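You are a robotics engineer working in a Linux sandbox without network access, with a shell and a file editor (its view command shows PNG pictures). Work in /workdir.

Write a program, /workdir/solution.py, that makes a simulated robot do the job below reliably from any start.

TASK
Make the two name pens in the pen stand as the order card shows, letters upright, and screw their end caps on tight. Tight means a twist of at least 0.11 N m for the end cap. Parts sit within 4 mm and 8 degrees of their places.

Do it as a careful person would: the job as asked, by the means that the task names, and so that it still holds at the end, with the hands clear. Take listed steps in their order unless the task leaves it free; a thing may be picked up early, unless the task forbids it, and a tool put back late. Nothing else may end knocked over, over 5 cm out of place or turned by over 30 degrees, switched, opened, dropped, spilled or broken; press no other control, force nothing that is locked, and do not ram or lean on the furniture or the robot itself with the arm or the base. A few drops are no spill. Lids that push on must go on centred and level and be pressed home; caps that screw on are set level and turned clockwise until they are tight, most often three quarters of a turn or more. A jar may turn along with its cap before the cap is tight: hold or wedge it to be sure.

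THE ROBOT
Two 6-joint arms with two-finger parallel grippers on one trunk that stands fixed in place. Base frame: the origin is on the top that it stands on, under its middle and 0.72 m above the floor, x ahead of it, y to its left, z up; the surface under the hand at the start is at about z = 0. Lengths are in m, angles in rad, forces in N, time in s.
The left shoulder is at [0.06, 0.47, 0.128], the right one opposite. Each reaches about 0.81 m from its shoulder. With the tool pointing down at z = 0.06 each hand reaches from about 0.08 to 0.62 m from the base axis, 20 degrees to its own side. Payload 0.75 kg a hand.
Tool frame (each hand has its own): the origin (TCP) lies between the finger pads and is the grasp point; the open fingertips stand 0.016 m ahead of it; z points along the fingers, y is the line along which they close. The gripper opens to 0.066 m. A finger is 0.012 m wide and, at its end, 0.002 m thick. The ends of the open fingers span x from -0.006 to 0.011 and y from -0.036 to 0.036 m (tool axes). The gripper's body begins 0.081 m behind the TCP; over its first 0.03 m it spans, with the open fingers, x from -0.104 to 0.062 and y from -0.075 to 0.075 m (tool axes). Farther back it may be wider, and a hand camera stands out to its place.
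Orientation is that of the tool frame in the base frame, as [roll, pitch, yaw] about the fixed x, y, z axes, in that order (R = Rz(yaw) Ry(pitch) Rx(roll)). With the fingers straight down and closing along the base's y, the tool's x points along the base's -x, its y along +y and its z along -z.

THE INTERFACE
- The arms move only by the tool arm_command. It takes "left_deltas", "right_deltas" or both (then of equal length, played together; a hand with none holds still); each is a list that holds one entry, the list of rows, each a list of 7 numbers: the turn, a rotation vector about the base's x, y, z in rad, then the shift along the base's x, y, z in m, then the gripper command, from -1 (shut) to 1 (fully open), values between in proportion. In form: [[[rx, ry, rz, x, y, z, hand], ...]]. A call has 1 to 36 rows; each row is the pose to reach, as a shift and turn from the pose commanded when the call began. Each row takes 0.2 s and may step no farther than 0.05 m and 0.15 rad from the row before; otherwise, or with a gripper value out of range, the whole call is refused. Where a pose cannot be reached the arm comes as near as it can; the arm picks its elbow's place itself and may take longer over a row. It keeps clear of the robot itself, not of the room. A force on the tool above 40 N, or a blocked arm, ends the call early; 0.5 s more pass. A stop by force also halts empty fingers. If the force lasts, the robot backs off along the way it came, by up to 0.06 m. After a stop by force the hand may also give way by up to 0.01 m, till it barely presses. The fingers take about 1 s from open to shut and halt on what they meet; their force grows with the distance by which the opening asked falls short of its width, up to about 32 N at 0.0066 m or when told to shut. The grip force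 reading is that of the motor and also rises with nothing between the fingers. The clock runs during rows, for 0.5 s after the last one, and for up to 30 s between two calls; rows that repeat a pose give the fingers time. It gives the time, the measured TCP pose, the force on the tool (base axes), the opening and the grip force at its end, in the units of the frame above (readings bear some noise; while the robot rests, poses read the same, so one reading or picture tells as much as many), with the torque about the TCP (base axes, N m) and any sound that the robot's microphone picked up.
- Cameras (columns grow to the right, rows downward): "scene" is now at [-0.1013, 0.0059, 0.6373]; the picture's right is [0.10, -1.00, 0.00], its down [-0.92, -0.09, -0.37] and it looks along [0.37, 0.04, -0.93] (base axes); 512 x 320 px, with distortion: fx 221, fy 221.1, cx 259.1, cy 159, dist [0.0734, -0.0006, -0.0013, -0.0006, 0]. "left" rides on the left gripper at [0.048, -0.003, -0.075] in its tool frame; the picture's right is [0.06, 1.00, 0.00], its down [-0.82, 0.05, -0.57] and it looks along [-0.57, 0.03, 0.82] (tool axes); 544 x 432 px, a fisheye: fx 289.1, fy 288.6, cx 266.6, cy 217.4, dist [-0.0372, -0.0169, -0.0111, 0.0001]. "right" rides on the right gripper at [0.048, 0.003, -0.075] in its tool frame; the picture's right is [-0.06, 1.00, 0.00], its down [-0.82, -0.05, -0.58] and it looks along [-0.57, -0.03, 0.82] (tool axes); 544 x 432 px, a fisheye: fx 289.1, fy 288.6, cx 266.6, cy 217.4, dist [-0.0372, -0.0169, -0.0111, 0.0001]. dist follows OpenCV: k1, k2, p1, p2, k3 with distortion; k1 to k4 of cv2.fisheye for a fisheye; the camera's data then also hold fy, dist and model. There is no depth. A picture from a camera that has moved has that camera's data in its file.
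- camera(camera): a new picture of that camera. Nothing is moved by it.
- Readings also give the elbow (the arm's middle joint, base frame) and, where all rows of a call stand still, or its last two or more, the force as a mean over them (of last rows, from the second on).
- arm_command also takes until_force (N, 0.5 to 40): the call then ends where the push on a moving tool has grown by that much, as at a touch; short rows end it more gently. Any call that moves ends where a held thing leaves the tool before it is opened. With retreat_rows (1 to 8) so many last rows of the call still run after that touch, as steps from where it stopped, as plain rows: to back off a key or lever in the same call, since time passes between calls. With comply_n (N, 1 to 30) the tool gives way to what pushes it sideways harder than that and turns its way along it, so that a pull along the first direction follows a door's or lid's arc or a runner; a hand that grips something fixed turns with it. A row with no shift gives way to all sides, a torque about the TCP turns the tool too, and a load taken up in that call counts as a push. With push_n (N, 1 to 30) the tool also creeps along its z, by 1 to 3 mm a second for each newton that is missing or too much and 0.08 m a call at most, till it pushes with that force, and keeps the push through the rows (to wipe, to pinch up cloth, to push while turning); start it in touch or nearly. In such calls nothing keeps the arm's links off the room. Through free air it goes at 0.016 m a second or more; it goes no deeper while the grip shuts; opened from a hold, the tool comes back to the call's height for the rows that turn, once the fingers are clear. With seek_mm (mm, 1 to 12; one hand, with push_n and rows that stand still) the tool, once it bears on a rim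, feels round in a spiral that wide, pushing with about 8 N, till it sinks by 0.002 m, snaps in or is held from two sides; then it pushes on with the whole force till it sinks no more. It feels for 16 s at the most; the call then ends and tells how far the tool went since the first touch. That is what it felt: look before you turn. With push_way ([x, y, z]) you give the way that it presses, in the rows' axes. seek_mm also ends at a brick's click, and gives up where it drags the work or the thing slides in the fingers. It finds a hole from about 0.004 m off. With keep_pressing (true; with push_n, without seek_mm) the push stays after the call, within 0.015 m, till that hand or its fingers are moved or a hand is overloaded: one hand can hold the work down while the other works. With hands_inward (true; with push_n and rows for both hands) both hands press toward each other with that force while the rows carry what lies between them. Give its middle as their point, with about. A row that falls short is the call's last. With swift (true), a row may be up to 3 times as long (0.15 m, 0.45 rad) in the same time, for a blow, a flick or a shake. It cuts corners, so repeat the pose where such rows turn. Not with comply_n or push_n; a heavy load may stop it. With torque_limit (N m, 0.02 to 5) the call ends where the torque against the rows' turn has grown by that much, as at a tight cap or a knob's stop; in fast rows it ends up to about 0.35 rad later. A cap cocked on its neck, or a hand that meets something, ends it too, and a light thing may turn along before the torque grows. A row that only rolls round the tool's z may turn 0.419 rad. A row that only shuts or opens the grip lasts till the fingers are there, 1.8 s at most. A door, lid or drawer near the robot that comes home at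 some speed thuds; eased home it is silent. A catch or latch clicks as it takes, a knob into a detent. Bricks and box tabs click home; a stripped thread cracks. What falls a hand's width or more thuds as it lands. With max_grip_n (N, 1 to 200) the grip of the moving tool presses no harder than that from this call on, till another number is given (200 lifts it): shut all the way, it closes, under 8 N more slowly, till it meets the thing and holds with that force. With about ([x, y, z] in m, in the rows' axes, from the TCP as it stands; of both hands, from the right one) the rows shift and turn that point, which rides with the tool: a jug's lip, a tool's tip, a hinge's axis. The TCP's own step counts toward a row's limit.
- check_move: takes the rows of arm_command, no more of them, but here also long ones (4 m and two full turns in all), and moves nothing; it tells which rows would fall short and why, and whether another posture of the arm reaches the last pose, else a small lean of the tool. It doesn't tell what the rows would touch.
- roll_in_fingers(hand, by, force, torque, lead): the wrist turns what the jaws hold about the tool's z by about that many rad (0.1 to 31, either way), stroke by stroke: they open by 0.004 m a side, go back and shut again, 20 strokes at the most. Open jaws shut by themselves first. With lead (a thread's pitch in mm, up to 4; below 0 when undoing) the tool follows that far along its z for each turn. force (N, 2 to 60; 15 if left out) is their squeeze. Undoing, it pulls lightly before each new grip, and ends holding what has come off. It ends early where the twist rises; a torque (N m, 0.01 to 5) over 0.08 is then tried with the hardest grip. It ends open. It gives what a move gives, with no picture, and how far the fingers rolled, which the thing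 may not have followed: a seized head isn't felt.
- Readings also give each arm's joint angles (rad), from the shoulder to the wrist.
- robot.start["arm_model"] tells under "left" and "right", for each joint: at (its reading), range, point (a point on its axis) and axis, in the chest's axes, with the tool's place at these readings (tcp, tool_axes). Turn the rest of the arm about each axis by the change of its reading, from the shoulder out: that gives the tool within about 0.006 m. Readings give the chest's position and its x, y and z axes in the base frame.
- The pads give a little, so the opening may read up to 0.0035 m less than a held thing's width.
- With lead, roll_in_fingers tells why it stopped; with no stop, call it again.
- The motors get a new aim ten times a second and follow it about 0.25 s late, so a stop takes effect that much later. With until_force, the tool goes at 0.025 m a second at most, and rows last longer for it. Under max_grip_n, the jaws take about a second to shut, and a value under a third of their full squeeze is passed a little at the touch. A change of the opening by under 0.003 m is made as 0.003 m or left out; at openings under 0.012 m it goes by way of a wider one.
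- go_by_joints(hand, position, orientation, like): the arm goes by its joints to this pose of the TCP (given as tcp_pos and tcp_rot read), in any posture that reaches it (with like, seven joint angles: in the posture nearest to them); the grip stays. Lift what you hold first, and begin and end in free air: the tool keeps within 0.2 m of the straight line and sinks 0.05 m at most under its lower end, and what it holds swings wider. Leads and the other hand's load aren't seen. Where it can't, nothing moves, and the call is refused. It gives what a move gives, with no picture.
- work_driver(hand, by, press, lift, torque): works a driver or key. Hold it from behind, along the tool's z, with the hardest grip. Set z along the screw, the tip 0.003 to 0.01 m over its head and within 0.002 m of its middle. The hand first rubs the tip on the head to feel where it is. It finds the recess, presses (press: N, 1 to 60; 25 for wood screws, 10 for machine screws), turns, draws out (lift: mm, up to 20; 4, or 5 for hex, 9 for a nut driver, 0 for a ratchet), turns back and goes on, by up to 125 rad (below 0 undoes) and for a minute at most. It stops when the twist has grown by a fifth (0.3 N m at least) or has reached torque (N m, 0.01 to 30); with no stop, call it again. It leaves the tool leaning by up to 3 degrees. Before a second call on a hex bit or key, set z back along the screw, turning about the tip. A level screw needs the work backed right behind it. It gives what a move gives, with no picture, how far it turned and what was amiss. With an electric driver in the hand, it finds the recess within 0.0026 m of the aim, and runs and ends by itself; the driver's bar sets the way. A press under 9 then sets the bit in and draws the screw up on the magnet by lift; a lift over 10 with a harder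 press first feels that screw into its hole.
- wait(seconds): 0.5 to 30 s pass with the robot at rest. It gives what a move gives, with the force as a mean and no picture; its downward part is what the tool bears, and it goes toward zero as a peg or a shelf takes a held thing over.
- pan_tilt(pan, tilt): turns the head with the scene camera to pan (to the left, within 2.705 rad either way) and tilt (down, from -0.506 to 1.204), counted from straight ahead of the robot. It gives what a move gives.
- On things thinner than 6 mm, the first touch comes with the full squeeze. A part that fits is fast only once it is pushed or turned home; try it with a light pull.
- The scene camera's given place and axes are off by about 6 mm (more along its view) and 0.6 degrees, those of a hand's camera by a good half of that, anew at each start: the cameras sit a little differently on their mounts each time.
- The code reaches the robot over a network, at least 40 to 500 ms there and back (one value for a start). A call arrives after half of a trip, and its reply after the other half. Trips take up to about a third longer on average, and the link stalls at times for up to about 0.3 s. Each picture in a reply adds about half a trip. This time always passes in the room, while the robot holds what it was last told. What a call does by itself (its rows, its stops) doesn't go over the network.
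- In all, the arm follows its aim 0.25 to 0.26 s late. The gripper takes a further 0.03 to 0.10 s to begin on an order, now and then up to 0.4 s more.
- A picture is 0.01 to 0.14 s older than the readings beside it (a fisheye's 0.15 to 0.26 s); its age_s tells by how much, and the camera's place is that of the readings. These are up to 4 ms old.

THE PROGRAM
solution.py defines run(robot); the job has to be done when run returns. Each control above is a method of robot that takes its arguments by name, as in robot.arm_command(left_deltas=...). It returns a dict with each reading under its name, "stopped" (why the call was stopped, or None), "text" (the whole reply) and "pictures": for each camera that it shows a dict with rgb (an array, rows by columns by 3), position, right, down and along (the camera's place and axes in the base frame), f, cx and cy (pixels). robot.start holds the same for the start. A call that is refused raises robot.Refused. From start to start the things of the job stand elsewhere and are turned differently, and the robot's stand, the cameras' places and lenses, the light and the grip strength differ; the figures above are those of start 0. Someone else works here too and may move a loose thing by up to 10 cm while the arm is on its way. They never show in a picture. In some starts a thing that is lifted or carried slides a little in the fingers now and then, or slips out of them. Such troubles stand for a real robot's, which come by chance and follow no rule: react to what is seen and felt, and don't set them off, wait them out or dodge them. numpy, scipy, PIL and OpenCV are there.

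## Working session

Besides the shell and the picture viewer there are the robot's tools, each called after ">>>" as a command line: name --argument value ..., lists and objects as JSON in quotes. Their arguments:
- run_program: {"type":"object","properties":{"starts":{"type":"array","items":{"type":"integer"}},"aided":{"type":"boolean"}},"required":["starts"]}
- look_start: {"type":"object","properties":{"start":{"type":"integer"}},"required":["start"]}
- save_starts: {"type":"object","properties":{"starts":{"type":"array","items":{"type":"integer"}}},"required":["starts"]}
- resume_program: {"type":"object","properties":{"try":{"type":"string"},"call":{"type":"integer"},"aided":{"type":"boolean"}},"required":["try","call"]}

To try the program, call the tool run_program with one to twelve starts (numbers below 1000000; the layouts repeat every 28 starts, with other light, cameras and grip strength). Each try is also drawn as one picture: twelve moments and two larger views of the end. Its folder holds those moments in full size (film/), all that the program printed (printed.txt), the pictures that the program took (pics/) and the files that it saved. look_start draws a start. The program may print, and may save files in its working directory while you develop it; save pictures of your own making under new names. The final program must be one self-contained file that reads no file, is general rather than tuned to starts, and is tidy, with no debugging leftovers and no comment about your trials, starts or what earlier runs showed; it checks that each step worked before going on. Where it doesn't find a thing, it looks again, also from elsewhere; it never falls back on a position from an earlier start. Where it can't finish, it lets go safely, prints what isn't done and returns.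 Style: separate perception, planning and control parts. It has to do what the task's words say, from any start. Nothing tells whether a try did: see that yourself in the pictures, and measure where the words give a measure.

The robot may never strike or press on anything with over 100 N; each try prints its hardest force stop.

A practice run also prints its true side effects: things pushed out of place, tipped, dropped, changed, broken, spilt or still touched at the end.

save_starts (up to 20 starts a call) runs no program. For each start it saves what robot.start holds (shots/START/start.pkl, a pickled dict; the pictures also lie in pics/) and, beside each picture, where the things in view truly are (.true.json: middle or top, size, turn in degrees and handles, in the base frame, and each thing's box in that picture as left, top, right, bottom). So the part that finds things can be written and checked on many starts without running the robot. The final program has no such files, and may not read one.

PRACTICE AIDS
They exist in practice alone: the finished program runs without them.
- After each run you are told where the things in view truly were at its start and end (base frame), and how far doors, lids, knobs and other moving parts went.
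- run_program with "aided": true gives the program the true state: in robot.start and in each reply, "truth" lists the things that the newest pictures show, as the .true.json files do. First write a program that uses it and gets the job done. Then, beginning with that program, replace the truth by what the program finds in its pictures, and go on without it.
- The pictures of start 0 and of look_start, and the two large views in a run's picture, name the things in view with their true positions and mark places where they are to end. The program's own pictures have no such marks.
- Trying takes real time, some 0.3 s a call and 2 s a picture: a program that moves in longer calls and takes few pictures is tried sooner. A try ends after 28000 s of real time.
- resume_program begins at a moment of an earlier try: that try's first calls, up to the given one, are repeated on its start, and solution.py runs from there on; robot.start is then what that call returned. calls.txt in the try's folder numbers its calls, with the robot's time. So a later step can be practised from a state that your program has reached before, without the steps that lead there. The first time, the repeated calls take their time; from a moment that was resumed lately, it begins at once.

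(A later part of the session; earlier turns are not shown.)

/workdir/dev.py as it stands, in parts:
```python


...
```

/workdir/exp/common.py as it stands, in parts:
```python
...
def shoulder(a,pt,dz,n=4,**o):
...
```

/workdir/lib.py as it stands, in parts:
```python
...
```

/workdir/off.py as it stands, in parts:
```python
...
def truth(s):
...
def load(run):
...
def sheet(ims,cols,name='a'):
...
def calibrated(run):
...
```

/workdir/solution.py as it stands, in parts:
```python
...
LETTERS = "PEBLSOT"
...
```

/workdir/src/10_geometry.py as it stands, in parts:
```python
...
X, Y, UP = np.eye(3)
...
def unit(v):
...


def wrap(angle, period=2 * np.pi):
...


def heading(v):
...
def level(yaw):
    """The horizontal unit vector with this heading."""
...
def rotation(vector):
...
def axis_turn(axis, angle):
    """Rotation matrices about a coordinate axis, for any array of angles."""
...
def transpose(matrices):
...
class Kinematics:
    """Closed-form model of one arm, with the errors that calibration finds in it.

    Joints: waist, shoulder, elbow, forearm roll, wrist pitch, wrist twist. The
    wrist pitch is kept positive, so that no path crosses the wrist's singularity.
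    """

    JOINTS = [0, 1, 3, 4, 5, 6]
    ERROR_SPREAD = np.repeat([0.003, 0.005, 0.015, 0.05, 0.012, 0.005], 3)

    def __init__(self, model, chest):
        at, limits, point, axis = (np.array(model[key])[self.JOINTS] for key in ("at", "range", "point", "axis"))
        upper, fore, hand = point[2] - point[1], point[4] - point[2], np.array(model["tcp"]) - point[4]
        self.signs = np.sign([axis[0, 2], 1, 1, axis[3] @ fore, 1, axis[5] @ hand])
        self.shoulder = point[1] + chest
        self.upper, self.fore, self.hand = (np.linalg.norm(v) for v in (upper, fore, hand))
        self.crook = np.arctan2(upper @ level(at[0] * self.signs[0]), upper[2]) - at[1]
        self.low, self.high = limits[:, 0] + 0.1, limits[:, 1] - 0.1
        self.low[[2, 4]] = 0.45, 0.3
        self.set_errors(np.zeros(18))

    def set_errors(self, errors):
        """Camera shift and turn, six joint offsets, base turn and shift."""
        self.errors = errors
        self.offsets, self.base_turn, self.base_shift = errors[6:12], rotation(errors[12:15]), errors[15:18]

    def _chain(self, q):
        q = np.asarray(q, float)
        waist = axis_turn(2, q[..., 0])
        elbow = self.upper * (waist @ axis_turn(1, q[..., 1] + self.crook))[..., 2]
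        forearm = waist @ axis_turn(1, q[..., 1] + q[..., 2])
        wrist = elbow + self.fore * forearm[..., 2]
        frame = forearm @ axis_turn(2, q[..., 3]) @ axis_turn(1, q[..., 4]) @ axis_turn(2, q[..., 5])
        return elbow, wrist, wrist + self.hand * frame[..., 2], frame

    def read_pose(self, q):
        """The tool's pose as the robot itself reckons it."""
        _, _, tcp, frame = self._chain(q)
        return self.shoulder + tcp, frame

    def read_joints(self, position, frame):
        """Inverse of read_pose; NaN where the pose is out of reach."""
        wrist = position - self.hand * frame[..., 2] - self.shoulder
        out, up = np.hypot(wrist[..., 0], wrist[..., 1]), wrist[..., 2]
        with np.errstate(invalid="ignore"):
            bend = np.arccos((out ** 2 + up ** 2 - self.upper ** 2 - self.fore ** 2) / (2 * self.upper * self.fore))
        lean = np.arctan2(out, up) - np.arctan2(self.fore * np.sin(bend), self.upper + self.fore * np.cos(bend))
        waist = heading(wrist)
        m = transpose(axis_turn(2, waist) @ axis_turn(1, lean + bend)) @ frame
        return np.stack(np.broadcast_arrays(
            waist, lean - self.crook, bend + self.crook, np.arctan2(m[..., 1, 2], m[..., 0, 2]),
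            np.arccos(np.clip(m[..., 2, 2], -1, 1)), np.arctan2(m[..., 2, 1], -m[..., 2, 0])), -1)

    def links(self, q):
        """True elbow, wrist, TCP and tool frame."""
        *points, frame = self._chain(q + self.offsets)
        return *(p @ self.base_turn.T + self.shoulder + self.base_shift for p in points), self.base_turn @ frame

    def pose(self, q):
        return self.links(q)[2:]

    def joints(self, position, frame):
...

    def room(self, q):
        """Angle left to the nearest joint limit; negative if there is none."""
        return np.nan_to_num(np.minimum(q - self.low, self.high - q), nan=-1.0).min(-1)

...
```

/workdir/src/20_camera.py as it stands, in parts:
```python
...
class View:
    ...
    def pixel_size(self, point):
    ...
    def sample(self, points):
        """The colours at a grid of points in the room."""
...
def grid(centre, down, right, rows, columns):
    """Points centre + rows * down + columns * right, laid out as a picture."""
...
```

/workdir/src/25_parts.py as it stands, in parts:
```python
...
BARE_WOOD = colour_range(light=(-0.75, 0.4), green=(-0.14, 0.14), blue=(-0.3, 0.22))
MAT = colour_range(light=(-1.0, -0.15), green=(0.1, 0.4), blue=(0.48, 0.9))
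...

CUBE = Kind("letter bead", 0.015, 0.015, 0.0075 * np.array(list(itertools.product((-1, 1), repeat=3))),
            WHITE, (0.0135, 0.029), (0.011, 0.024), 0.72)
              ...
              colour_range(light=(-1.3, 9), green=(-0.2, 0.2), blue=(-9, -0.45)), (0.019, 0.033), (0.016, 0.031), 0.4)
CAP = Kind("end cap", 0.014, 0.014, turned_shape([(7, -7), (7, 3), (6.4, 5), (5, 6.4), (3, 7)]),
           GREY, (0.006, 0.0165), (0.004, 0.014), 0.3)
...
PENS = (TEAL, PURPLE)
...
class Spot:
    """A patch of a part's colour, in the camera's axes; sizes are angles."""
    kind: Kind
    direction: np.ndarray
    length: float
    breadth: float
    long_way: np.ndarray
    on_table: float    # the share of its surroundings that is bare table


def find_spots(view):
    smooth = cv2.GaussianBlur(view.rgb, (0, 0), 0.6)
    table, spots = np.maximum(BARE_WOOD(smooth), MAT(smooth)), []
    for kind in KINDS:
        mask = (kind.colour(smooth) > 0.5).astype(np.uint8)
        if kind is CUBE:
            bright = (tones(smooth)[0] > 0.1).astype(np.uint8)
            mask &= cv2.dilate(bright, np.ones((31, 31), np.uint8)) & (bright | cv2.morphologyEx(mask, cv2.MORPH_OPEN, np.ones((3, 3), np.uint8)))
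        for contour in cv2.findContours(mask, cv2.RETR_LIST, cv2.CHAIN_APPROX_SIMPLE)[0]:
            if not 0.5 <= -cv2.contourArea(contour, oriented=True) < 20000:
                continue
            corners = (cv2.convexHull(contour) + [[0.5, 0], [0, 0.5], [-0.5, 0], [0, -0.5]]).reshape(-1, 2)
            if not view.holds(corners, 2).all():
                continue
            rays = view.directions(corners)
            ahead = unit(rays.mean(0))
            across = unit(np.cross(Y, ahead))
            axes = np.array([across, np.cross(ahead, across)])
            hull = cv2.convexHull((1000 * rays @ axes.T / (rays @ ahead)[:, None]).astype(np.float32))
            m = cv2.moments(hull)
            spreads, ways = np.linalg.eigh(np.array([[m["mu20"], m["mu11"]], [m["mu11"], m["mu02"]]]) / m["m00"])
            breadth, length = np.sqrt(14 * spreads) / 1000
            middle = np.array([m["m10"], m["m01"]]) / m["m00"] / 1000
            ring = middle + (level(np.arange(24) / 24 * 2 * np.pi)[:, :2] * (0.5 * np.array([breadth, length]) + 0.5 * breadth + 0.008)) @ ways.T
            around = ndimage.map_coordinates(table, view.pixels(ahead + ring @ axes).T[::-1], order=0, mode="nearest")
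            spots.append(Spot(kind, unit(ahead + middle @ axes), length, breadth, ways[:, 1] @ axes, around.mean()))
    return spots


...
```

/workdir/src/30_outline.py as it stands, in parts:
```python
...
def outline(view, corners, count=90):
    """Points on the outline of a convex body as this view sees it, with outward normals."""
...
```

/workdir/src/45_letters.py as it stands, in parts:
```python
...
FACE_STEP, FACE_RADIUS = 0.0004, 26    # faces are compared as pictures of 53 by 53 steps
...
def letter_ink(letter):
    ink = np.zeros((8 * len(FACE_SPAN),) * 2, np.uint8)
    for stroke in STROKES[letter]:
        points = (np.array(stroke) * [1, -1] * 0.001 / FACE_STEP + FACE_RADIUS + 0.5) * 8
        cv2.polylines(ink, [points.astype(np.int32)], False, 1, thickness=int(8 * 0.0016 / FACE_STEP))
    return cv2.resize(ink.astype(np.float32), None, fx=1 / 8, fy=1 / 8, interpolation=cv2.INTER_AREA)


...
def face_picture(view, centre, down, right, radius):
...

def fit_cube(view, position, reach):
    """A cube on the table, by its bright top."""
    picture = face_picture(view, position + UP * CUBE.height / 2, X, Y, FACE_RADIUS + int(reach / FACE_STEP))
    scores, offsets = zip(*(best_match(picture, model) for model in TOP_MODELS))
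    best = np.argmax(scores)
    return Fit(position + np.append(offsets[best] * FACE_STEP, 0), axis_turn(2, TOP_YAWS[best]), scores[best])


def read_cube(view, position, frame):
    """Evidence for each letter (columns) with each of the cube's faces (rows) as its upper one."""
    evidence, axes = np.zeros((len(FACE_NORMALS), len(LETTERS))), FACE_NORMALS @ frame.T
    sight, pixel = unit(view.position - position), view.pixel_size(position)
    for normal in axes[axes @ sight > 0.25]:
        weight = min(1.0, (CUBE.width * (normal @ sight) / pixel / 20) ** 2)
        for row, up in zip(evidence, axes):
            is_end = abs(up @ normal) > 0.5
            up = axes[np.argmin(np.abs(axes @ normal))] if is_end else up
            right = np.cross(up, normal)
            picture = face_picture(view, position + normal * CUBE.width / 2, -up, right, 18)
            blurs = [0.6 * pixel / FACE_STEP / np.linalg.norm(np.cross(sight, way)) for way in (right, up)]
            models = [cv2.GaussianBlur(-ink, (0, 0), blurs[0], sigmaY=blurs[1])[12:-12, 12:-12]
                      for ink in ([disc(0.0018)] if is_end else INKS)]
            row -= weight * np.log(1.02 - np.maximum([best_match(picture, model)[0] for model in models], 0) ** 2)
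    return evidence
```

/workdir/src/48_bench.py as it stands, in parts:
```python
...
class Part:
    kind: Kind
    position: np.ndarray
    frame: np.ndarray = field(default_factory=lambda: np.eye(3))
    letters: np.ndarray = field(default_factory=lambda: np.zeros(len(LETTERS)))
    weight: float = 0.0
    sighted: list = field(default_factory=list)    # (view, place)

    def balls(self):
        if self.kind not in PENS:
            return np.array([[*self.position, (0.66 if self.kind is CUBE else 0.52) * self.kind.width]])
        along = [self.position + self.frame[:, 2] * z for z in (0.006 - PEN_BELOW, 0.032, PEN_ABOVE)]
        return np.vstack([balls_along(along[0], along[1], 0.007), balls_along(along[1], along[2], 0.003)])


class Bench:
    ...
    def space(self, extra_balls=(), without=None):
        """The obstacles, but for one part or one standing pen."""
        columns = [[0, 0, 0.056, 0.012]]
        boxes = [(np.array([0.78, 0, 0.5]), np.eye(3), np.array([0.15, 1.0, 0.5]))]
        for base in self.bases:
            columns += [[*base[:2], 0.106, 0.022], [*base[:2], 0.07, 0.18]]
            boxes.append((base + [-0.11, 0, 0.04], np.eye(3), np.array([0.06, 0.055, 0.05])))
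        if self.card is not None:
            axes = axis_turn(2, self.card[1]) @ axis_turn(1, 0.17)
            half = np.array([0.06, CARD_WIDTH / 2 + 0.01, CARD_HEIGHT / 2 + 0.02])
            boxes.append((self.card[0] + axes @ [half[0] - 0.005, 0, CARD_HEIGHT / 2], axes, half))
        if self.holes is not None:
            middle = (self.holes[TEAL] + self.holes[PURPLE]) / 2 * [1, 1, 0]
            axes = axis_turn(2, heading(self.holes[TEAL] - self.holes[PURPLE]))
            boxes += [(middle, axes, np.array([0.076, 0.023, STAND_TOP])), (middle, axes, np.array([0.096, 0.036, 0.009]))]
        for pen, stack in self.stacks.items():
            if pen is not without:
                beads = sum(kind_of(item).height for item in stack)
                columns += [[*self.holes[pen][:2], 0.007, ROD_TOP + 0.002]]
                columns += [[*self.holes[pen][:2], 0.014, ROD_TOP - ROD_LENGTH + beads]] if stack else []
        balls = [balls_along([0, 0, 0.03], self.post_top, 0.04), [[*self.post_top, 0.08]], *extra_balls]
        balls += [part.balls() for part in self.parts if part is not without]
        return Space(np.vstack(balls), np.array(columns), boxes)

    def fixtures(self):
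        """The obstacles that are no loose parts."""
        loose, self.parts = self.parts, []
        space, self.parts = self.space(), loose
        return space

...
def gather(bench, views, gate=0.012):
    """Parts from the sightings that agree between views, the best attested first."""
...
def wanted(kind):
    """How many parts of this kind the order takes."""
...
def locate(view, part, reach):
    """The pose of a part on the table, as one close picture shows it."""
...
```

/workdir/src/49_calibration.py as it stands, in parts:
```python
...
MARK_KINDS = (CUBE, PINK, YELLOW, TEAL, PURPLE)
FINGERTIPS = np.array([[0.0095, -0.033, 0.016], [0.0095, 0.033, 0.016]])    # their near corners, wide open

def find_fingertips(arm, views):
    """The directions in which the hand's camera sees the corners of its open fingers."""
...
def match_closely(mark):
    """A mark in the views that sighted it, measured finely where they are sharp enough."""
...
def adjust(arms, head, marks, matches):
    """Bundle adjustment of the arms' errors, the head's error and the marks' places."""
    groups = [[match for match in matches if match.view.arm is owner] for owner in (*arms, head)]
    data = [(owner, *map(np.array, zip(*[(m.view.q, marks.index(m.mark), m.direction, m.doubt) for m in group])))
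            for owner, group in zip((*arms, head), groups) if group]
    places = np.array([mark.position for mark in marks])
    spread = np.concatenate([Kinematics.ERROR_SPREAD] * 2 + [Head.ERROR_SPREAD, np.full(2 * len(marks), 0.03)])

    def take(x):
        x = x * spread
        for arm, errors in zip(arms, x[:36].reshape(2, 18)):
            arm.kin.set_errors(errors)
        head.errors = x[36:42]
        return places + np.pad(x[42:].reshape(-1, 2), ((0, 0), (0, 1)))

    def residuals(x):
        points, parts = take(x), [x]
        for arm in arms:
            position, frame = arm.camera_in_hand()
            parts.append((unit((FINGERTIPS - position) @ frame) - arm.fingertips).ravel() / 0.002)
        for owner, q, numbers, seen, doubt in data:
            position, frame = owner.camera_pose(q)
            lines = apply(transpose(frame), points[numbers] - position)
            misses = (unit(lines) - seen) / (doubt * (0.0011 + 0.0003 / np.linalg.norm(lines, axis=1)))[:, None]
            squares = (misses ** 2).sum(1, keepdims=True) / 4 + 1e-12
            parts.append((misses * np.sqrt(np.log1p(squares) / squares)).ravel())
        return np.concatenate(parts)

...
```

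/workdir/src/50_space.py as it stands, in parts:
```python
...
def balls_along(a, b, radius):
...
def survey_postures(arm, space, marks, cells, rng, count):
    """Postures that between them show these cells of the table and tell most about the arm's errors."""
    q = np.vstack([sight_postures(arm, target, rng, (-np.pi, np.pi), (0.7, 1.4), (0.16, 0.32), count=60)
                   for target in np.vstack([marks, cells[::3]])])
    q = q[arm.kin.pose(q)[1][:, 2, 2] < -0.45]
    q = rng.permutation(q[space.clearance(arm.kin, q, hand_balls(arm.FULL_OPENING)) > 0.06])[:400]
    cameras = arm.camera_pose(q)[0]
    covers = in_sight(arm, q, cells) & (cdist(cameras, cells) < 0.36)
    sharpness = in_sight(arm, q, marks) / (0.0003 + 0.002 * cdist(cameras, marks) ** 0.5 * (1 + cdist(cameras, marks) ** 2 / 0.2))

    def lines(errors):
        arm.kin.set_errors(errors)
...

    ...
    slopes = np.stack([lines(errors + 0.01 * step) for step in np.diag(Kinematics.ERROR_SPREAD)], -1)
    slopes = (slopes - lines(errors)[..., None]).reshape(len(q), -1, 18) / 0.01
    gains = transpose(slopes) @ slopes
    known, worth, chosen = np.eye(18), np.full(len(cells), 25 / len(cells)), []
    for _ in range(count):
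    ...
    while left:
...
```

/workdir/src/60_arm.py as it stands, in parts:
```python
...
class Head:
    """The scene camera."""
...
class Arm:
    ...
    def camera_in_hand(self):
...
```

```bash
cd /workdir; python3 - <<'E'
def sub(f,a,b):
    s=open(f).read(); assert s.count(a)==1,(f,a,s.count(a)); open(f,'w').write(s.replace(a,b))
f='src/10_geometry.py'
sub(f,'np.repeat([0.003, 0.005, 0.015, 0.05, 0.012, 0.005], 3)','np.repeat([0.003, 0.005, 0.015, 0.05, 0.008, 0.003, 0.0015], 3)')
sub(f,'self.upper, self.fore, self.hand = (np.linalg.norm(v) for v in (upper, fore, hand))','self.lengths = np.linalg.norm([upper, fore, hand], axis=1)')
sub(f,'self.set_errors(np.zeros(18))','self.set_errors(0 * self.ERROR_SPREAD)')
s=open(f).read(); i=s.index('    def set_errors'); j=s.index('    def room(')
s=s[:i]+'''    def set_errors(self, errors):
        """Camera shift and turn, six joint offsets, base turn and shift, three link lengths."""
        self.errors = errors
        self.offsets, self.base_turn, self.true_shoulder = errors[6:12], rotation(errors[12:15]), self.shoulder + errors[15:18]
        self.true_lengths = self.lengths + errors[18:]

    def forward(self, q, lengths):
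        """Elbow, wrist, TCP and tool frame, from the shoulder."""
        waist = axis_turn(2, q[..., 0])
        elbow = lengths[0] * (waist @ axis_turn(1, q[..., 1] + self.crook))[..., 2]
        forearm = waist @ axis_turn(1, q[..., 1] + q[..., 2])
        wrist = elbow + lengths[1] * forearm[..., 2]
        frame = forearm @ axis_turn(2, q[..., 3]) @ axis_turn(1, q[..., 4]) @ axis_turn(2, q[..., 5])
        return elbow, wrist, wrist + lengths[2] * frame[..., 2], frame

    def inverse(self, tcp, frame, lengths):
        """Joints for a pose given from the shoulder; NaN where it is out of reach."""
        upper, fore, hand = lengths
        wrist = tcp - hand * frame[..., 2]
        out, up = np.hypot(wrist[..., 0], wrist[..., 1]), wrist[..., 2]
        with np.errstate(invalid="ignore"):
            bend = np.arccos((out ** 2 + up ** 2 - upper ** 2 - fore ** 2) / (2 * upper * fore))
        lean = np.arctan2(out, up) - np.arctan2(fore * np.sin(bend), upper + fore * np.cos(bend))
        waist = heading(wrist)
        m = transpose(axis_turn(2, waist) @ axis_turn(1, lean + bend)) @ frame
        return np.stack(np.broadcast_arrays(
            waist, lean - self.crook, bend + self.crook, np.arctan2(m[..., 1, 2], m[..., 0, 2]),
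            np.arccos(np.clip(m[..., 2, 2], -1, 1)), np.arctan2(m[..., 2, 1], -m[..., 2, 0])), -1)

    def read_pose(self, q):
        """The tool's pose as the robot itself reckons it."""
        _, _, tcp, frame = self.forward(q, self.lengths)
        return self.shoulder + tcp, frame

    def read_joints(self, position, frame):
        return self.inverse(position - self.shoulder, frame, self.lengths)

    def links(self, q):
        """True elbow, wrist, TCP and tool frame."""
        *points, frame = self.forward(q + self.offsets, self.true_lengths)
        return *(point @ self.base_turn.T + self.true_shoulder for point in points), self.base_turn @ frame

    def pose(self, q):
        return self.links(q)[2:]

    def joints(self, position, frame):
        """Joint readings at which the tool truly has this pose."""
        tcp = (position - self.true_shoulder) @ self.base_turn
        return self.inverse(tcp, self.base_turn.T @ frame, self.true_lengths) - self.offsets

'''+s[j:]
open(f,'w').write(s)
f='src/49_calibration.py'
sub(f,'''        x = x * spread
        for arm, errors in zip(arms, x[:36].reshape(2, 18)):
            arm.kin.set_errors(errors)
        head.errors = x[36:42]
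        return places + np.pad(x[42:].reshape(-1, 2), ((0, 0), (0, 1)))
''','''        *arm_errors, head.errors, moves = np.split(x * spread, np.cumsum([len(part) for part in spreads[:-1]]))
        for arm, errors in zip(arms, arm_errors):
            arm.kin.set_errors(errors)
        return places + np.pad(moves.reshape(-1, 2), ((0, 0), (0, 1)))
''')
sub(f,'''    spread = np.concatenate([Kinematics.ERROR_SPREAD] * 2 + [Head.ERROR_SPREAD, np.full(2 * len(marks), 0.03)])
''','''    spreads = [Kinematics.ERROR_SPREAD, Kinematics.ERROR_SPREAD, Head.ERROR_SPREAD, np.full(2 * len(marks), 0.03)]
    spread = np.concatenate(spreads)
''')
f='src/50_space.py'
sub(f,'.reshape(len(q), -1, 18)','.reshape(len(q), -1, len(errors))'); sub(f,'np.eye(18)','np.eye(len(errors))')
f='src/25_parts.py'
sub(f,'    long_way: np.ndarray\n',''); sub(f,'ways[:, 1] @ axes, ','')
f='src/48_bench.py'
sub(f,'letters: np.ndarray = field(default_factory=lambda: np.zeros(len(LETTERS)))','letters: np.ndarray = field(default_factory=lambda: np.zeros(len(LETTERS)))    # evidence for each')
s=open(f).read()
s+='''

def pen_frame(yaw):
    """The frame of a pen that lies with its rod toward this heading."""
    return axis_turn(2, yaw) @ axis_turn(1, np.pi / 2)


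def find_pen_heading(part):
    """Where the rod points, from all views that sighted the barrel."""
    yaws, scores = np.radians(np.arange(0, 360, 1.5)), 0
    along, across = level(yaws)[:, None], level(yaws + np.pi / 2)[:, None]
    for view, place in part.sighted:
        def covered(offset):
            colours = view.sample(place + np.linspace(0.045, 0.14, 30)[:, None] * along + offset * across)
            return 1 - np.maximum(BARE_WOOD(colours), MAT(colours))
        rod = (covered(0) - np.maximum(covered(-0.007), covered(0.007))).clip(0).mean(1)
        barrel = part.kind.colour(view.sample(place + np.linspace(-0.028, 0.028, 12)[:, None] * along)).mean(1)
        scores += (rod + 2 * barrel) / view.pixel_size(place)
    return yaws[np.argmax(scores)]


def refine(part):
    """Settle the pose of a gathered part, and read it, from the views that sighted it."""
    if part.kind in PENS:
        part.frame = pen_frame(find_pen_heading(part))
    fits = [(view, locate(view, Part(part.kind, place, part.frame), 0.004))
            for view, place in part.sighted if view.pixel_size(place) < 0.0016]
    fits = [(view, fit) for view, fit in fits if fit.score > part.kind.least_score]
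    if not fits:
        return
    weights = np.array([view.pixel_size(part.position) ** -2 for view, _ in fits])
    part.position = np.average([fit.position for _, fit in fits], 0, weights)
    if part.kind is CUBE:
        part.frame = axis_turn(2, np.angle(weights @ np.exp([4j * heading(fit.frame[:, 0]) for _, fit in fits])) / 4)
        part.letters = sum(read_cube(view, fit.position, part.frame)[2] for view, fit in fits)


def overlap(a, b):
    balls_a, balls_b = a.balls(), b.balls()
    return (cdist(balls_a[:, :3], balls_b[:, :3]) - balls_a[:, 3:] - balls_b[:, 3]).min() < 0


def add_parts(bench, views):
    """Enter the parts that these views show and that the bench still lacks."""
    for part in sorted(gather(bench, views), key=lambda part: (part.kind is CAP, -part.weight)):
        if part.weight > 0.3 and bench.lacks(part.kind):
            refine(part)
            if not any(overlap(part, other) for other in bench.parts):
                bench.parts.append(part)
'''
s=s.replace('''    def fixtures(self):''','''    def lacks(self, kind):
        return wanted(kind) - sum(part.kind is kind for part in self.parts)

    def fixtures(self):''')
open(f,'w').write(s)
E
python3 t_cal.py 038_start3 038_start12 036_start7 036_start3 | grep -v px; cat > t_map.py <<'E'
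from off import *
ims=[]
def dots(im,v,P,c,n,res):
    pass
for run in sys.argv[1:]:
    s=int(run.split('start')[1]); w,scenes,views,calls=calibrated(run); t=time.time(); add_parts(w.bench,views[:24]+scenes[1:2]); T=truth(s); print(run,time.time()-t)
    cubes=[x for x in T if x['name']=='letter bead']
    for p in w.bench.parts:
        if p.kind is CUBE:
            i=np.argmin([np.linalg.norm(p.position-x['centre']) for x in cubes]); o=np.argsort(-p.letters)
            print('ELBBEPTOOS'[i]+':'+LETTERS[o[0]],'%.1f %s %.1f'%(p.letters[o[0]],LETTERS[o[1]],p.letters[o[0]]-p.letters[o[1]]),'%d'%wrap(np.degrees(heading(p.frame[:,0]))-cubes[i]['yaw'],90),end=' | ')
        elif p.kind in PENS: print(p.kind.name,np.degrees(heading(p.frame[:,2])).round(),[x['yaw']-90 for x in T if x['name']==p.kind.name],end=' | ')
        else: print(p.kind.name,p.position[:2].round(3),round(p.weight,1),end=' | ')
        if p.kind is CAP:
            for v,pl in sorted(p.sighted,key=lambda e:e[0].pixel_size(e[1]))[:3]:
                f=locate(v,p,.004); d=unit(p.position-v.position); r=unit(np.cross(d,UP)); dn=np.cross(d,r); u=np.arange(-70,70)*.00022
                im=v.sample(grid(p.position,dn,r,u,u)); P,_=outline(v,f.position+CAP.shape,24)
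                for x in P: x=v.position+(x-v.position)*((p.position-v.position)@d)/((x-v.position)@d)-p.position; cv2.circle(im,(int(x@r/.00022+70),int(x@dn/.00022+70)),1,(255,0,0),-1)
                cv2.putText(im,'%.2f'%f.score,(0,12),0,.45,(0,0,255)); ims.append(im)
    print()
sheet(ims,6)
E
python3 t_map.py 038_start3 038_start12 036_start7 036_start3
```

```text
[   0.3    6.7    2.3   -3.     4.     1.2   -0.     5.4   -3.1   -1.     5.4 -104.2    0.3   -4.7   -0.    -0.7    3.7    1.5    0.4    0.6   -0.4]
[ -0.    2.1  -2.1  -0.8  -2.8  -0.6 -16.8   2.4 -16.6  72.6  25.4 -11.4   7.7   5.2  -4.8   0.8  -3.5  -1.3   0.7   0.5  -0.5]
13 [-0.2341 -2.9105] [0.5599 0.7814]
[ 2.8  1.1  0.3 -5.3  6.5 -1.3  7.2 10.7 -1.7 11.2 14.1  0.8  0.6 -7.6  2.1  0.9  4.8  2.5  2.2  1.8 -0.2]
[  1.4   0.4   6.7  -1.9   2.8   5.1   4.3 -11.3  -1.9  31.3 -53.8 -48.9  -1.8   5.6   1.2  -0.7  -3.9  -0.1   0.5   1.4  -0.6]
13 [-4.6698 -5.2402] [1.7754 2.0064]
[ -2.5  -1.6  -1.5  -1.7   3.7   1.4  -9.7  -1.4  -0.4  34.7 -24.1  34.8   5.    0.5  -2.8   0.   -0.7   2.3  -0.8   0.1  -0.1]
[ -1.1  -1.7   4.3   1.6  -2.4   3.3   2.4   9.7  -2.5 -26.   -4.6  37.    1.2  -2.6   0.7   0.2   1.6   0.5  -0.4   0.5  -0.1]
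13 [-3.4888 -1.3968] [0.7855 0.3323]
[   0.6    6.6    1.6   -1.8    5.3    2.2   -1.6    7.8   -8.    -1.6    8.7 -106.4    4.1   -4.8   -0.4   -0.6    4.5    4.    -1.6    0.9   -0.4]
[ -0.2   1.6  -2.3   1.8  -1.8   1.1 -15.6   2.4 -19.5  70.6  27.5 -12.5   8.6  12.5  -4.4   0.9  -4.1  -2.1  -0.6   0.1  -1.6]
13 [-0.0113 -2.6868] [1.3513 1.4217]
038_start3 6.009432077407837
yellow bead [ 0.055 -0.068] 5.9 | P:P 11.1 B 1.5 0 | O:O 12.2 B 2.7 1 | purple pen 82.0 [83.0] | yellow bead [ 0.197 -0.28 ] 4.7 | pink bead [ 0.031 -0.209] 4.6 | teal pen 68.0 [68.0] | B:B 6.3 E 0.6 0 | T:T 9.9 L 1.5 0 | E:E 11.5 L 0.0 -1 | L:L 5.6 E 1.3 -1 | O:O 6.7 B 0.6 0 | B:B 7.8 E 0.7 0 | S:S 5.9 B 0.1 0 | E:E 7.9 L 0.3 0 | end cap [ 0.235 -0.083] 4.1 | end cap [ 0.153 -0.284] 3.8 | 
038_start12 6.166698694229126
pink bead [0.343 0.188] 7.4 | E:E 14.3 L 0.6 0 | B:B 17.9 E 0.8 0 | E:E 15.0 L 0.4 1 | yellow bead [ 0.152 -0.139] 4.9 | purple pen 90.0 [89.0] | L:L 14.9 E 1.6 2 | teal pen 111.0 [-250.0] | O:O 7.3 B 1.9 1 | B:B 12.7 E 0.8 0 | yellow bead [ 0.263 -0.059] 3.9 | P:P 7.8 B 0.8 1 | S:S 8.6 B 0.1 1 | T:T 6.6 L 1.7 0 | O:O 9.2 B 1.7 0 | end cap [0.227 0.049] 5.4 | end cap [ 0.409 -0.216] 4.6 | 
036_start7 4.898421287536621
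P:P 17.9 B 0.8 0 | O:O 14.0 B 1.7 0 | E:E 12.2 L 0.5 0 | yellow bead [ 0.066 -0.058] 4.8 | E:E 10.5 L 0.3 0 | S:S 12.7 B 0.1 -1 | L:L 9.7 E 1.2 0 | yellow bead [ 0.044 -0.156] 4.0 | teal pen 92.0 [-269.0] | pink bead [0.386 0.028] 3.9 | O:O 6.6 B 0.9 0 | purple pen 111.0 [-249.0] | T:T 5.8 L 1.0 0 | B:B 4.6 E 0.2 0 | B:B 0.7 E 0.1 -1 | end cap [ 0.243 -0.26 ] 4.0 | end cap [ 0.254 -0.071] 3.5 | 
036_start3 5.3534862995147705
P:P 11.2 B 1.5 0 | purple pen 82.0 [83.0] | O:O 11.0 B 1.9 0 | yellow bead [ 0.054 -0.068] 4.9 | teal pen 68.0 [68.0] | O:O 10.5 B 0.9 0 | yellow bead [ 0.197 -0.281] 3.9 | B:B 8.0 E 0.5 1 | T:T 11.6 L 1.2 0 | S:S 7.3 B 0.1 0 | L:L 8.9 E 1.8 -1 | pink bead [ 0.03 -0.21] 3.3 | B:B 8.0 E 0.5 -1 | E:E 8.6 L 0.3 -1 | E:E 8.0 L 0.1 -1 | end cap [ 0.236 -0.084] 4.2 | end cap [ 0.154 -0.285] 3.1 | 
```

View /workdir/v/a.png

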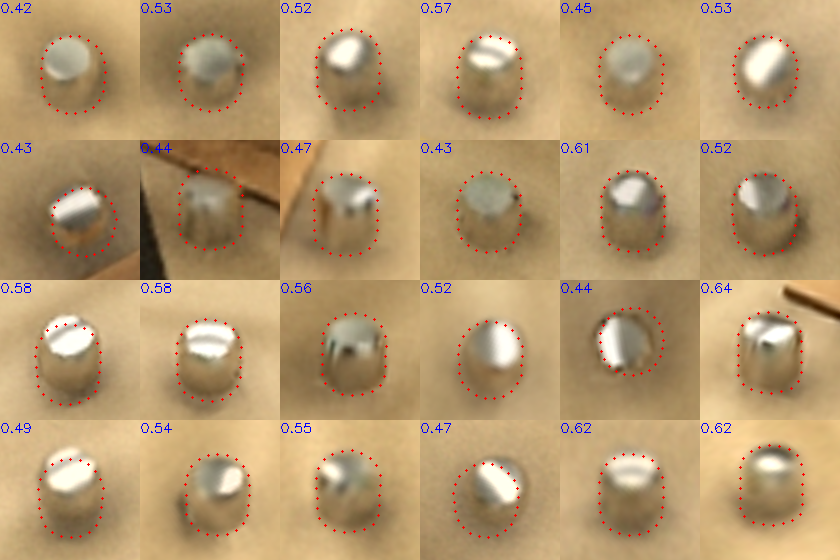

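```bash
cd /workdir; cat > t_let.py <<'E'
from off import *
A={l:[] for l in LETTERS}
for run in ['038_start3','038_start12','036_start7','036_start3']:
    s=int(run.split('start')[1]); w,scenes,views,calls=calibrated(run); add_parts(w.bench,views[:24]); cubes=[x for x in truth(s) if x['name']=='letter bead']
    for p in w.bench.parts:
        if p.kind is not CUBE: continue
        l='ELBBEPTOOS'[np.argmin([np.linalg.norm(p.position-x['centre']) for x in cubes])]
        for v,pl in p.sighted:
            f=fit_cube(v,pl,.004)
            for n in FACE_NORMALS@p.frame.T:
                q=.015*(unit(v.position-pl)@n)/v.pixel_size(pl)
                if abs(n[2])<.5 and q>8 and f.score>.8:
                    im=face_picture(v,f.position+n*.0075,-UP,np.cross(UP,n),26); c=im[12:-12,12:-12]; A[l].append((im-c.mean())/c.std())
pickle.dump(A,open('faces.pkl','wb'))
E
python3 t_let.py; cat > t_let2.py <<'E'
from off import *
A=pickle.load(open('faces.pkl','rb')); ims=[]
for l,ink in zip(LETTERS,INKS):
    m=np.mean(A[l],0); up=lambda x:cv2.resize(x,None,fx=3,fy=3,interpolation=cv2.INTER_CUBIC)
    a=np.repeat(up(m*55+140)[...,None],3,2); b=a.copy(); e=cv2.Canny((up(ink)>.5).astype(np.uint8)*255,50,100); b[e>0]=255,0,0; ims.append(np.vstack([a,b])); print(l,len(A[l]),end=' ')
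sheet(ims,7)
E
python3 t_let2.py
```

```text
P 18 E 42 B 33 L 14 S 7 O 27 T 16 
```

View /workdir/v/a.png

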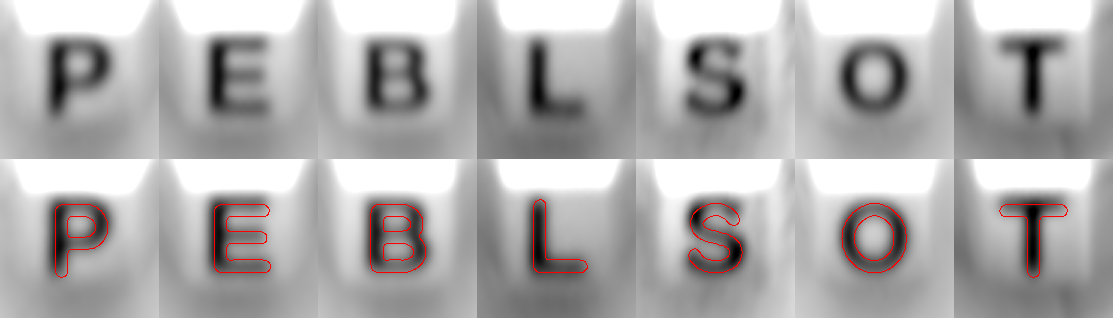

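```bash
cd /workdir; python3 - <<'E'
def sub(f,a,b):
    s=open(f).read(); assert s.count(a)==1,(f,a,s.count(a)); open(f,'w').write(s.replace(a,b))
f='src/45_letters.py'
sub(f,'''-up, right, 18)
''','''-up, right, 17)
            picture = np.minimum(picture, np.percentile(picture[4:-4, 4:-4], 80))
''')
sub(f,'np.array(stroke) * [1, -1] * 0.001','np.array(stroke) * [1, -1.04] * 0.001')
sub(f,'int(8 * 0.0016 / FACE_STEP)','int(8 * 0.0018 / FACE_STEP)')
sub('src/25_parts.py','[(7, -7), (7, 3), (6.4, 5), (5, 6.4), (3, 7)]','[(6.7, -7), (6.7, 3), (6.1, 5), (4.8, 6.4), (2.8, 7)]')
E
python3 t_map.py 038_start3 038_start12 036_start7 036_start3 | grep -o "[A-Z]:[A-Z] [0-9.]* [A-Z] [0-9.]*" | sort | paste -sd'|'
```

```text
B:B 0.7 E 0.1|B:B 12.9 O 0.9|B:B 18.1 O 1.0|B:B 4.7 E 0.3|B:B 6.4 E 0.7|B:B 7.9 E 1.0|B:B 8.1 E 0.7|B:B 8.1 O 0.6|E:E 12.4 L 0.1|E:E 14.6 L 0.1|E:E 7.9 L 0.1|E:E 8.6 L 0.1|E:L 11.0 E 0.2|E:L 11.8 E 0.3|E:L 15.3 E 0.0|E:L 8.3 E 0.1|L:L 10.0 E 1.4|L:L 15.3 E 1.9|L:L 5.8 E 1.4|L:L 9.2 E 2.1|O:O 10.7 B 1.0|O:O 11.4 B 2.2|O:O 12.8 B 3.2|O:O 14.2 B 1.7|O:O 6.8 B 1.0|O:O 6.9 B 0.7|O:O 7.6 B 2.0|O:O 9.4 B 1.8|P:P 11.6 B 1.9|P:P 11.7 B 2.1|P:P 18.2 B 1.1|P:P 8.0 B 1.0|S:S 13.1 B 0.2|S:S 6.1 B 0.3|S:S 7.5 B 0.3|S:S 8.8 B 0.2|T:T 11.7 E 1.5|T:T 6.1 L 1.4|T:T 6.8 L 2.1|T:T 9.9 E 1.6
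```

```bash
cd /workdir; python3 - <<'E'
def sub(f,a,b):
    s=open(f).read(); assert s.count(a)==1,(f,a,s.count(a)); open(f,'w').write(s.replace(a,b))
f='src/45_letters.py'
sub(f,'''            picture = np.minimum(picture, np.percentile(picture[4:-4, 4:-4], 80))
''','''            picture = unshaded(np.minimum(picture, np.percentile(picture[4:-4, 4:-4], 80)))
''')
sub(f,'[cv2.GaussianBlur(-ink, (0, 0), blurs[0], sigmaY=blurs[1])[12:-12, 12:-12]','[unshaded(cv2.GaussianBlur(-ink, (0, 0), blurs[0], sigmaY=blurs[1])[9:-9, 9:-9])[3:-3, 3:-3]')
sub(f,'def fit_cube(','''def unshaded(picture):
    return picture - cv2.GaussianBlur(picture, (0, 0), 5)


def fit_cube(''')
E
python3 t_map.py 038_start3 038_start12 036_start7 036_start3 | grep -o "[A-Z]:[A-Z] [0-9.]* [A-Z] [0-9.]*" | sort | awk '{printf "%s %s %s|",$1,$3,$4}'
```

```text
B:B P 0.1|B:B O 1.0|B:B O 1.3|B:B P 0.3|B:B E 0.9|B:B E 1.1|B:B E 0.8|B:B E 0.9|E:E L 0.3|E:E L 0.6|E:E L 0.5|E:E L 0.4|E:E L 0.1|E:E L 0.2|E:L E 0.0|E:L E 0.1|L:L E 1.5|L:L E 1.2|L:L E 1.7|L:L E 1.1|O:O B 1.3|O:O B 2.7|O:O B 1.8|O:O B 4.0|O:O B 1.2|O:O B 1.0|O:O B 2.2|O:O B 2.1|P:P B 2.2|P:P B 2.0|P:P B 1.0|P:P B 0.9|S:S B 0.2|S:S B 0.4|S:S B 0.4|S:S B 0.2|T:T L 2.2|T:T L 1.7|T:T L 2.8|T:T S 1.9|
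```

```bash
cd /workdir; cat > t_fix.py <<'E'
from off import *
w,scenes,views,calls=calibrated('036_start7'); ims=[]
for v,c in zip(views[24:26],([.06,-.47,0],[0,0,0])):
    c=np.array(c,float); d=unit((c-v.position)*[1,1,0]); r=np.cross(d,UP); u=np.arange(-200,200)*.001; z=np.arange(-300,30)*.001
    im=v.sample(grid(c,-UP,r,z,u))*1.6
    im[::20,::2]=255,0,0; im[::2,::20]=255,0,0; im[300,:]=0,255,0; im[:,200]=0,255,0; ims.append(im); print(v.position,r)
v=scenes[1]; u=np.arange(-165,165)*.001
for c in ([.06,.47,0.005],[0,0,0.0]):
    im=v.sample(grid(np.array(c,float),-X,-Y,u,u))*1.3; im[5::20,::2]=255,0,0; im[::2,5::20]=255,0,0; im[165]=0,255,0; im[:,165]=0,255,0; ims.append(im)
sheet(ims,4)
E
python3 t_fix.py
```

```text
[ 0.0913 -0.2029  0.0702] [-0.9932  0.1164  0.    ]
[0.0624 0.1941 0.0664] [-0.952   0.3062  0.    ]
```

View /workdir/v/a.png

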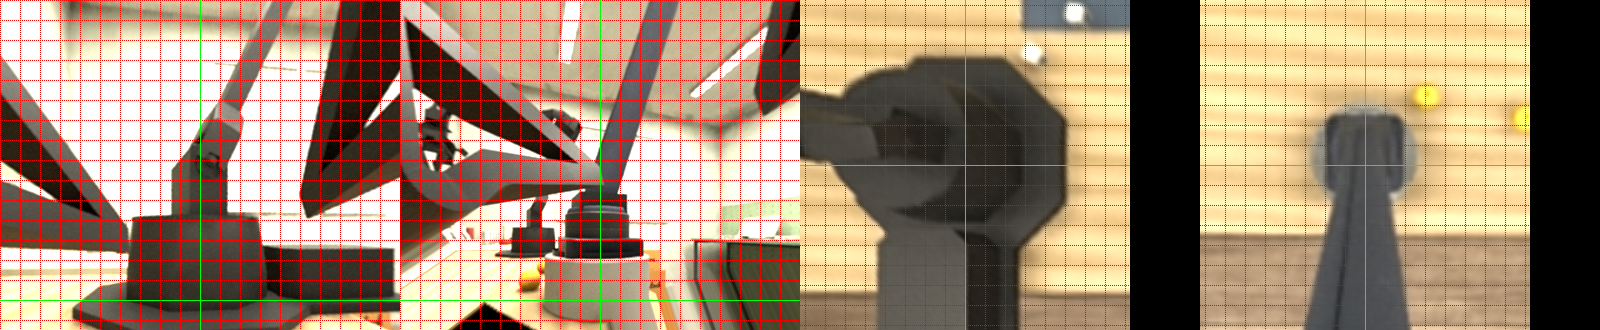

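```bash
cd /workdir; python3 - <<'E'
def sub(f,a,b):
    s=open(f).read(); assert s.count(a)==1,(f,a,s.count(a)); open(f,'w').write(s.replace(a,b))
f='src/48_bench.py'
sub(f,'columns = [[0, 0, 0.056, 0.012]]','columns = [[0, 0, 0.054, 0.045], [0, 0, 0.045, 0.065], [0, 0, 0.036, 0.115]]')
sub(f,'[[*base[:2], 0.106, 0.022], [*base[:2], 0.07, 0.18]]','[[*base[:2], 0.108, 0.012], [*base[:2], 0.07, 0.086], [*base[:2], 0.058, 0.18]]')
sub(f,'(base + [-0.11, 0, 0.04], np.eye(3), np.array([0.06, 0.055, 0.05]))','(base + [-0.13, 0, 0], np.eye(3), np.array([0.075, 0.065, 0.058]))')
sub(f,'balls_along([0, 0, 0.03], self.post_top, 0.04)','balls_along([0, 0, 0.11], self.post_top, 0.034)')
E
cat > t_tip.py <<'E'
from off import *
import lib
for run in ['038_start3','038_start12','036_start7']:
    w,scenes,views,calls=calibrated(run); b=w.bench; views=views[:24]
    marks=[p for p in gather(b,views) if p.kind in MARK_KINDS and len(p.sighted)>2]; ms=[m for k in marks for m in match_closely(k)]
    src=open('src/49_calibration.py').read().replace('.ravel() / 0.002','.ravel() / 20'); g=dict(vars(lib)); exec(src,g)
    Kinematics.ERROR_SPREAD[18:]=1e-5
    for a in w.arms: a.fingertips=find_fingertips(a,[v for v in views if v.arm is a]); a.kin.errors[18:]=0
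    g['adjust'](w.arms,w.head,marks,ms)
    for a in w.arms:
        c,f=a.camera_in_hand(); d=a.fingertips@f.T; t=.066/(d[1,1]/d[1,2]-d[0,1]/d[0,2]); print(((c+t*d/d[:,2:]).mean(0)*1e3).round(1))
E
python3 t_tip.py
```

```text
[ 7.6  0.3 16.4]
[ 9.3  1.  15.4]
[ 7.6 -0.2 16.3]
[ 8.   1.1 15.1]
[ 9.5  0.3 16.3]
[10.  -0.6 15.6]
```

```bash
cd /workdir; sed -i 's/\[\[0.0095, -0.033, 0.016\], \[0.0095, 0.033, 0.016\]\]/[[0.0088, -0.033, 0.016], [0.0088, 0.033, 0.016]]/' src/49_calibration.py; cut -c1-250 exp/c9.py; cut -c1-200 runs/035_start2/printed.txt | head -24; cut -c1-250 exp/c2.py
```

```text
def twist(a,by,step=.4,**o):
    n=int(np.ceil(abs(by)/step)); return a.play([a.command+np.eye(6)[5]*by*(i+1)/n for i in range(n)],**o)
def capt(r): return [t for t in r.get('truth',[]) if 'cap' in t['name'] and t['centre'][2]>.1][0]
DL=tool_frame(-1.2,0,-2.2)@[-.0001,-.0036,0]
def tr(a):
    r=a.reply; c=capt(r); p=[t for t in r.get('truth',[]) if 'teal' in t['name']][0]; P,F=a.pose()
    return 'tw %.2f d %.3f T %.2f w %.1f cap %s in hand %s yaw %d tilt %d pen %d'%(a.q[5],a.command[5]-a.q[5],r[a.side+'_torque'][2],a.opening*1e3,(np.array(c['centre'])*1e3).astype(int),(F.T@(c['centre']-P-DL)*1e3).round(1),c['yaw'],c['tilt'],p['yaw
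def run(robot):
    L,R=setup(robot,2,'/workdir/runs/030_start2/cmd.pkl'); L.jump(L.q); print(DL)
    robot.pan_tilt(pan=0,tilt=.45); r=robot.camera(camera='scene'); C=np.array(capt(r)['centre'])-DL; pen=[balls_along(HT,C+[0,0,.005],.01)]
    F=tool_frame(-1.2,0,-2.2); mid=np.array([.0015,0,.011]); L.grip=0; travel(L,R,L.kin.joints(C+[0,0,.04]-F@mid,F),extra=pen); lower(L,C-F@mid,F)
    for s in range(4):
        for k in range(6):
            e=np.array(capt(L.reply)['centre'])-DL-L.point(mid)
            if np.linalg.norm(e[:2])<.0008 and abs(e[2])<.0015: break
            draw_step(L,mid,e,e[2])
        print('open',tr(L)); L.set_opening(0); print('grip',tr(L))
        for k in range(6):
            r=twist(L,.6); print(tr(L))
            if r['stopped']: return finish(L,R)
        L.set_opening(.034); twist(L,-3.6)
    finish(L,R)
[ 0.0031 -0.0019  0.    ]
lower [ 0.7 -1.3 -0.3] [ 4.5 -8.7  1.4]
open tw -2.08 d -0.002 T -0.03 w 32.9 cap [269  41 196] in hand [ 1.1  0.6 10.5] yaw 162 tilt 1 pen -144
grip tw -2.08 d -0.002 T -0.04 w 12.6 cap [269  41 196] in hand [ 1.4  0.2 10.4] yaw 163 tilt 2 pen -144
tw -1.51 d 0.028 T 0.19 w 12.9 cap [269  42 196] in hand [ 2.1  0.3 10.7] yaw 156 tilt 1 pen -149
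tw -0.91 d 0.032 T 0.31 w 12.6 cap [268  44 196] in hand [ 2.8  0.6 10.9] yaw 155 tilt 1 pen -150
tw -0.30 d 0.016 T 0.10 w 12.2 cap [268  43 196] in hand [ 2.5 -0.2 11. ] yaw 156 tilt 1 pen -150
tw 0.31 d 0.009 T 0.10 w 12.9 cap [269  43 196] in hand [ 1.8  0.  11. ] yaw 155 tilt 1 pen -151
tw 0.90 d 0.022 T 0.12 w 12.9 cap [270  42 196] in hand [ 0.4 -0.4 11. ] yaw 155 tilt 1 pen -151
tw 1.49 d 0.033 T 0.23 w 12.6 cap [271  42 196] in hand [-0.3  0.2 10.9] yaw 154 tilt 1 pen -151
open tw -2.07 d 0.001 T -0.01 w 34.4 cap [270  42 196] in hand [ 1.7  0.4 11. ] yaw 156 tilt 1 pen -150
grip tw -2.07 d 0.001 T -0.02 w 12.9 cap [270  42 196] in hand [ 1.9 -0.1 11. ] yaw 156 tilt 1 pen -150
tw -1.50 d 0.028 T 0.18 w 12.9 cap [270  43 196] in hand [ 3.1 -0.  11.2] yaw 155 tilt 1 pen -150
tw -0.91 d 0.035 T 0.29 w 12.6 cap [269  44 196] in hand [ 3.9  0.2 11.2] yaw 155 tilt 1 pen -150
tw -0.28 d 0.012 T 0.11 w 12.2 cap [268  45 197] in hand [ 2.9 -0.1 10.2] yaw 156 tilt 1 pen -150
tw 0.32 d 0.011 T 0.04 w 12.9 cap [270  44 196] in hand [ 1.  -0.  11.1] yaw 155 tilt 0 pen -151
tw 0.91 d 0.023 T 0.16 w 12.9 cap [271  43 196] in hand [-1.3  0.3 11.1] yaw 155 tilt 1 pen -151
tw 1.50 d 0.029 T 0.18 w 12.6 cap [271  43 196] in hand [-2.2  0.3 11.1] yaw 155 tilt 1 pen -150
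open tw -2.07 d -0.000 T -0.02 w 34.4 cap [271  43 196] in hand [ 2.1 -0.4 11.4] yaw 156 tilt 1 pen -150
grip tw -2.07 d -0.000 T 0.02 w 12.9 cap [271  43 196] in hand [ 1.7 -0.1 11.4] yaw 156 tilt 1 pen -150
tw -1.49 d 0.026 T 0.19 w 12.9 cap [270  43 196] in hand [ 3.3 -0.4 11.4] yaw 155 tilt 1 pen -150
tw -0.90 d 0.036 T 0.22 w 12.6 cap [269  45 196] in hand [ 3.1  0.2 11.8] yaw 155 tilt 0 pen -150
tw -0.28 d 0.017 T 0.06 w 12.2 cap [269  45 196] in hand [ 2.1  0.3 11.6] yaw 156 tilt 0 pen -150
tw 0.33 d 0.007 T 0.09 w 12.6 cap [271  43 196] in hand [-0.4  0.4 11.5] yaw 155 tilt 1 pen -151
def run(robot):
    L,R=setup(robot,2,'/workdir/runs/024_start2/cmd.pkl'); T,mid,ph=pickle.load(open('/workdir/runs/024_start2/b.pkl','rb'))
    pen=[balls_along(HT,T,.01)]; tip=np.array([.0015,0,.0115]); ims=[]
    L.grip=0.; travel(L,R,L.kin.joints(np.array([.16,.12,.15]),tool_frame(-1.2)),extra=pen)
    r=robot.camera(camera='left'); show(r,'cap'); r2=robot.camera(camera='scene'); show(r2,'cap')
    c=np.array(max([t for t in r['truth']+r2['truth'] if 'cap' in t['name']],key=lambda t:t['centre'][1])['centre'])
    hold=R.command.copy(); travel(R,L,R.kin.joints(ph+[0,-.25,.15],tool_frame(.6,1.1)),extra=pen)
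    def pick(a,o,c,yaw):
        F=tool_frame(yaw); p=c+[0,0,.002]-F@tip
        a.grip=0.; travel(a,o,a.kin.joints(p+[0,0,.05],F),extra=pen); lower(a,p,F);  a.set_opening(0); print(info(a))
        P,Fr=a.pose(); mid=Fr.T@(c-P); mid[1]=0; print(mid); ims.append(side(a.look(),c,.015,(-.015,.015),.00012)[0]); line(a,p+[0,0,.05]); return mid
    mid=pick(L,R,c,-1.2)
    F=tool_frame(-1.2); travel(L,R,L.kin.joints(T+[0,0,.06]-F@mid,F),extra=pen); line(L,T+[0,0,.027]-F@mid)
    travel(R,L,hold,extra=pen)
    ims.append(side(L.look(),T+[0,0,.012],.015,(-.025,.02),.00018)[0]); print(info(L),L.q)
    save('m',np.hstack([i[:250] for i in ims])); pickle.dump((T,mid,ph),open('b.pkl','wb')); finish(L,R)
```

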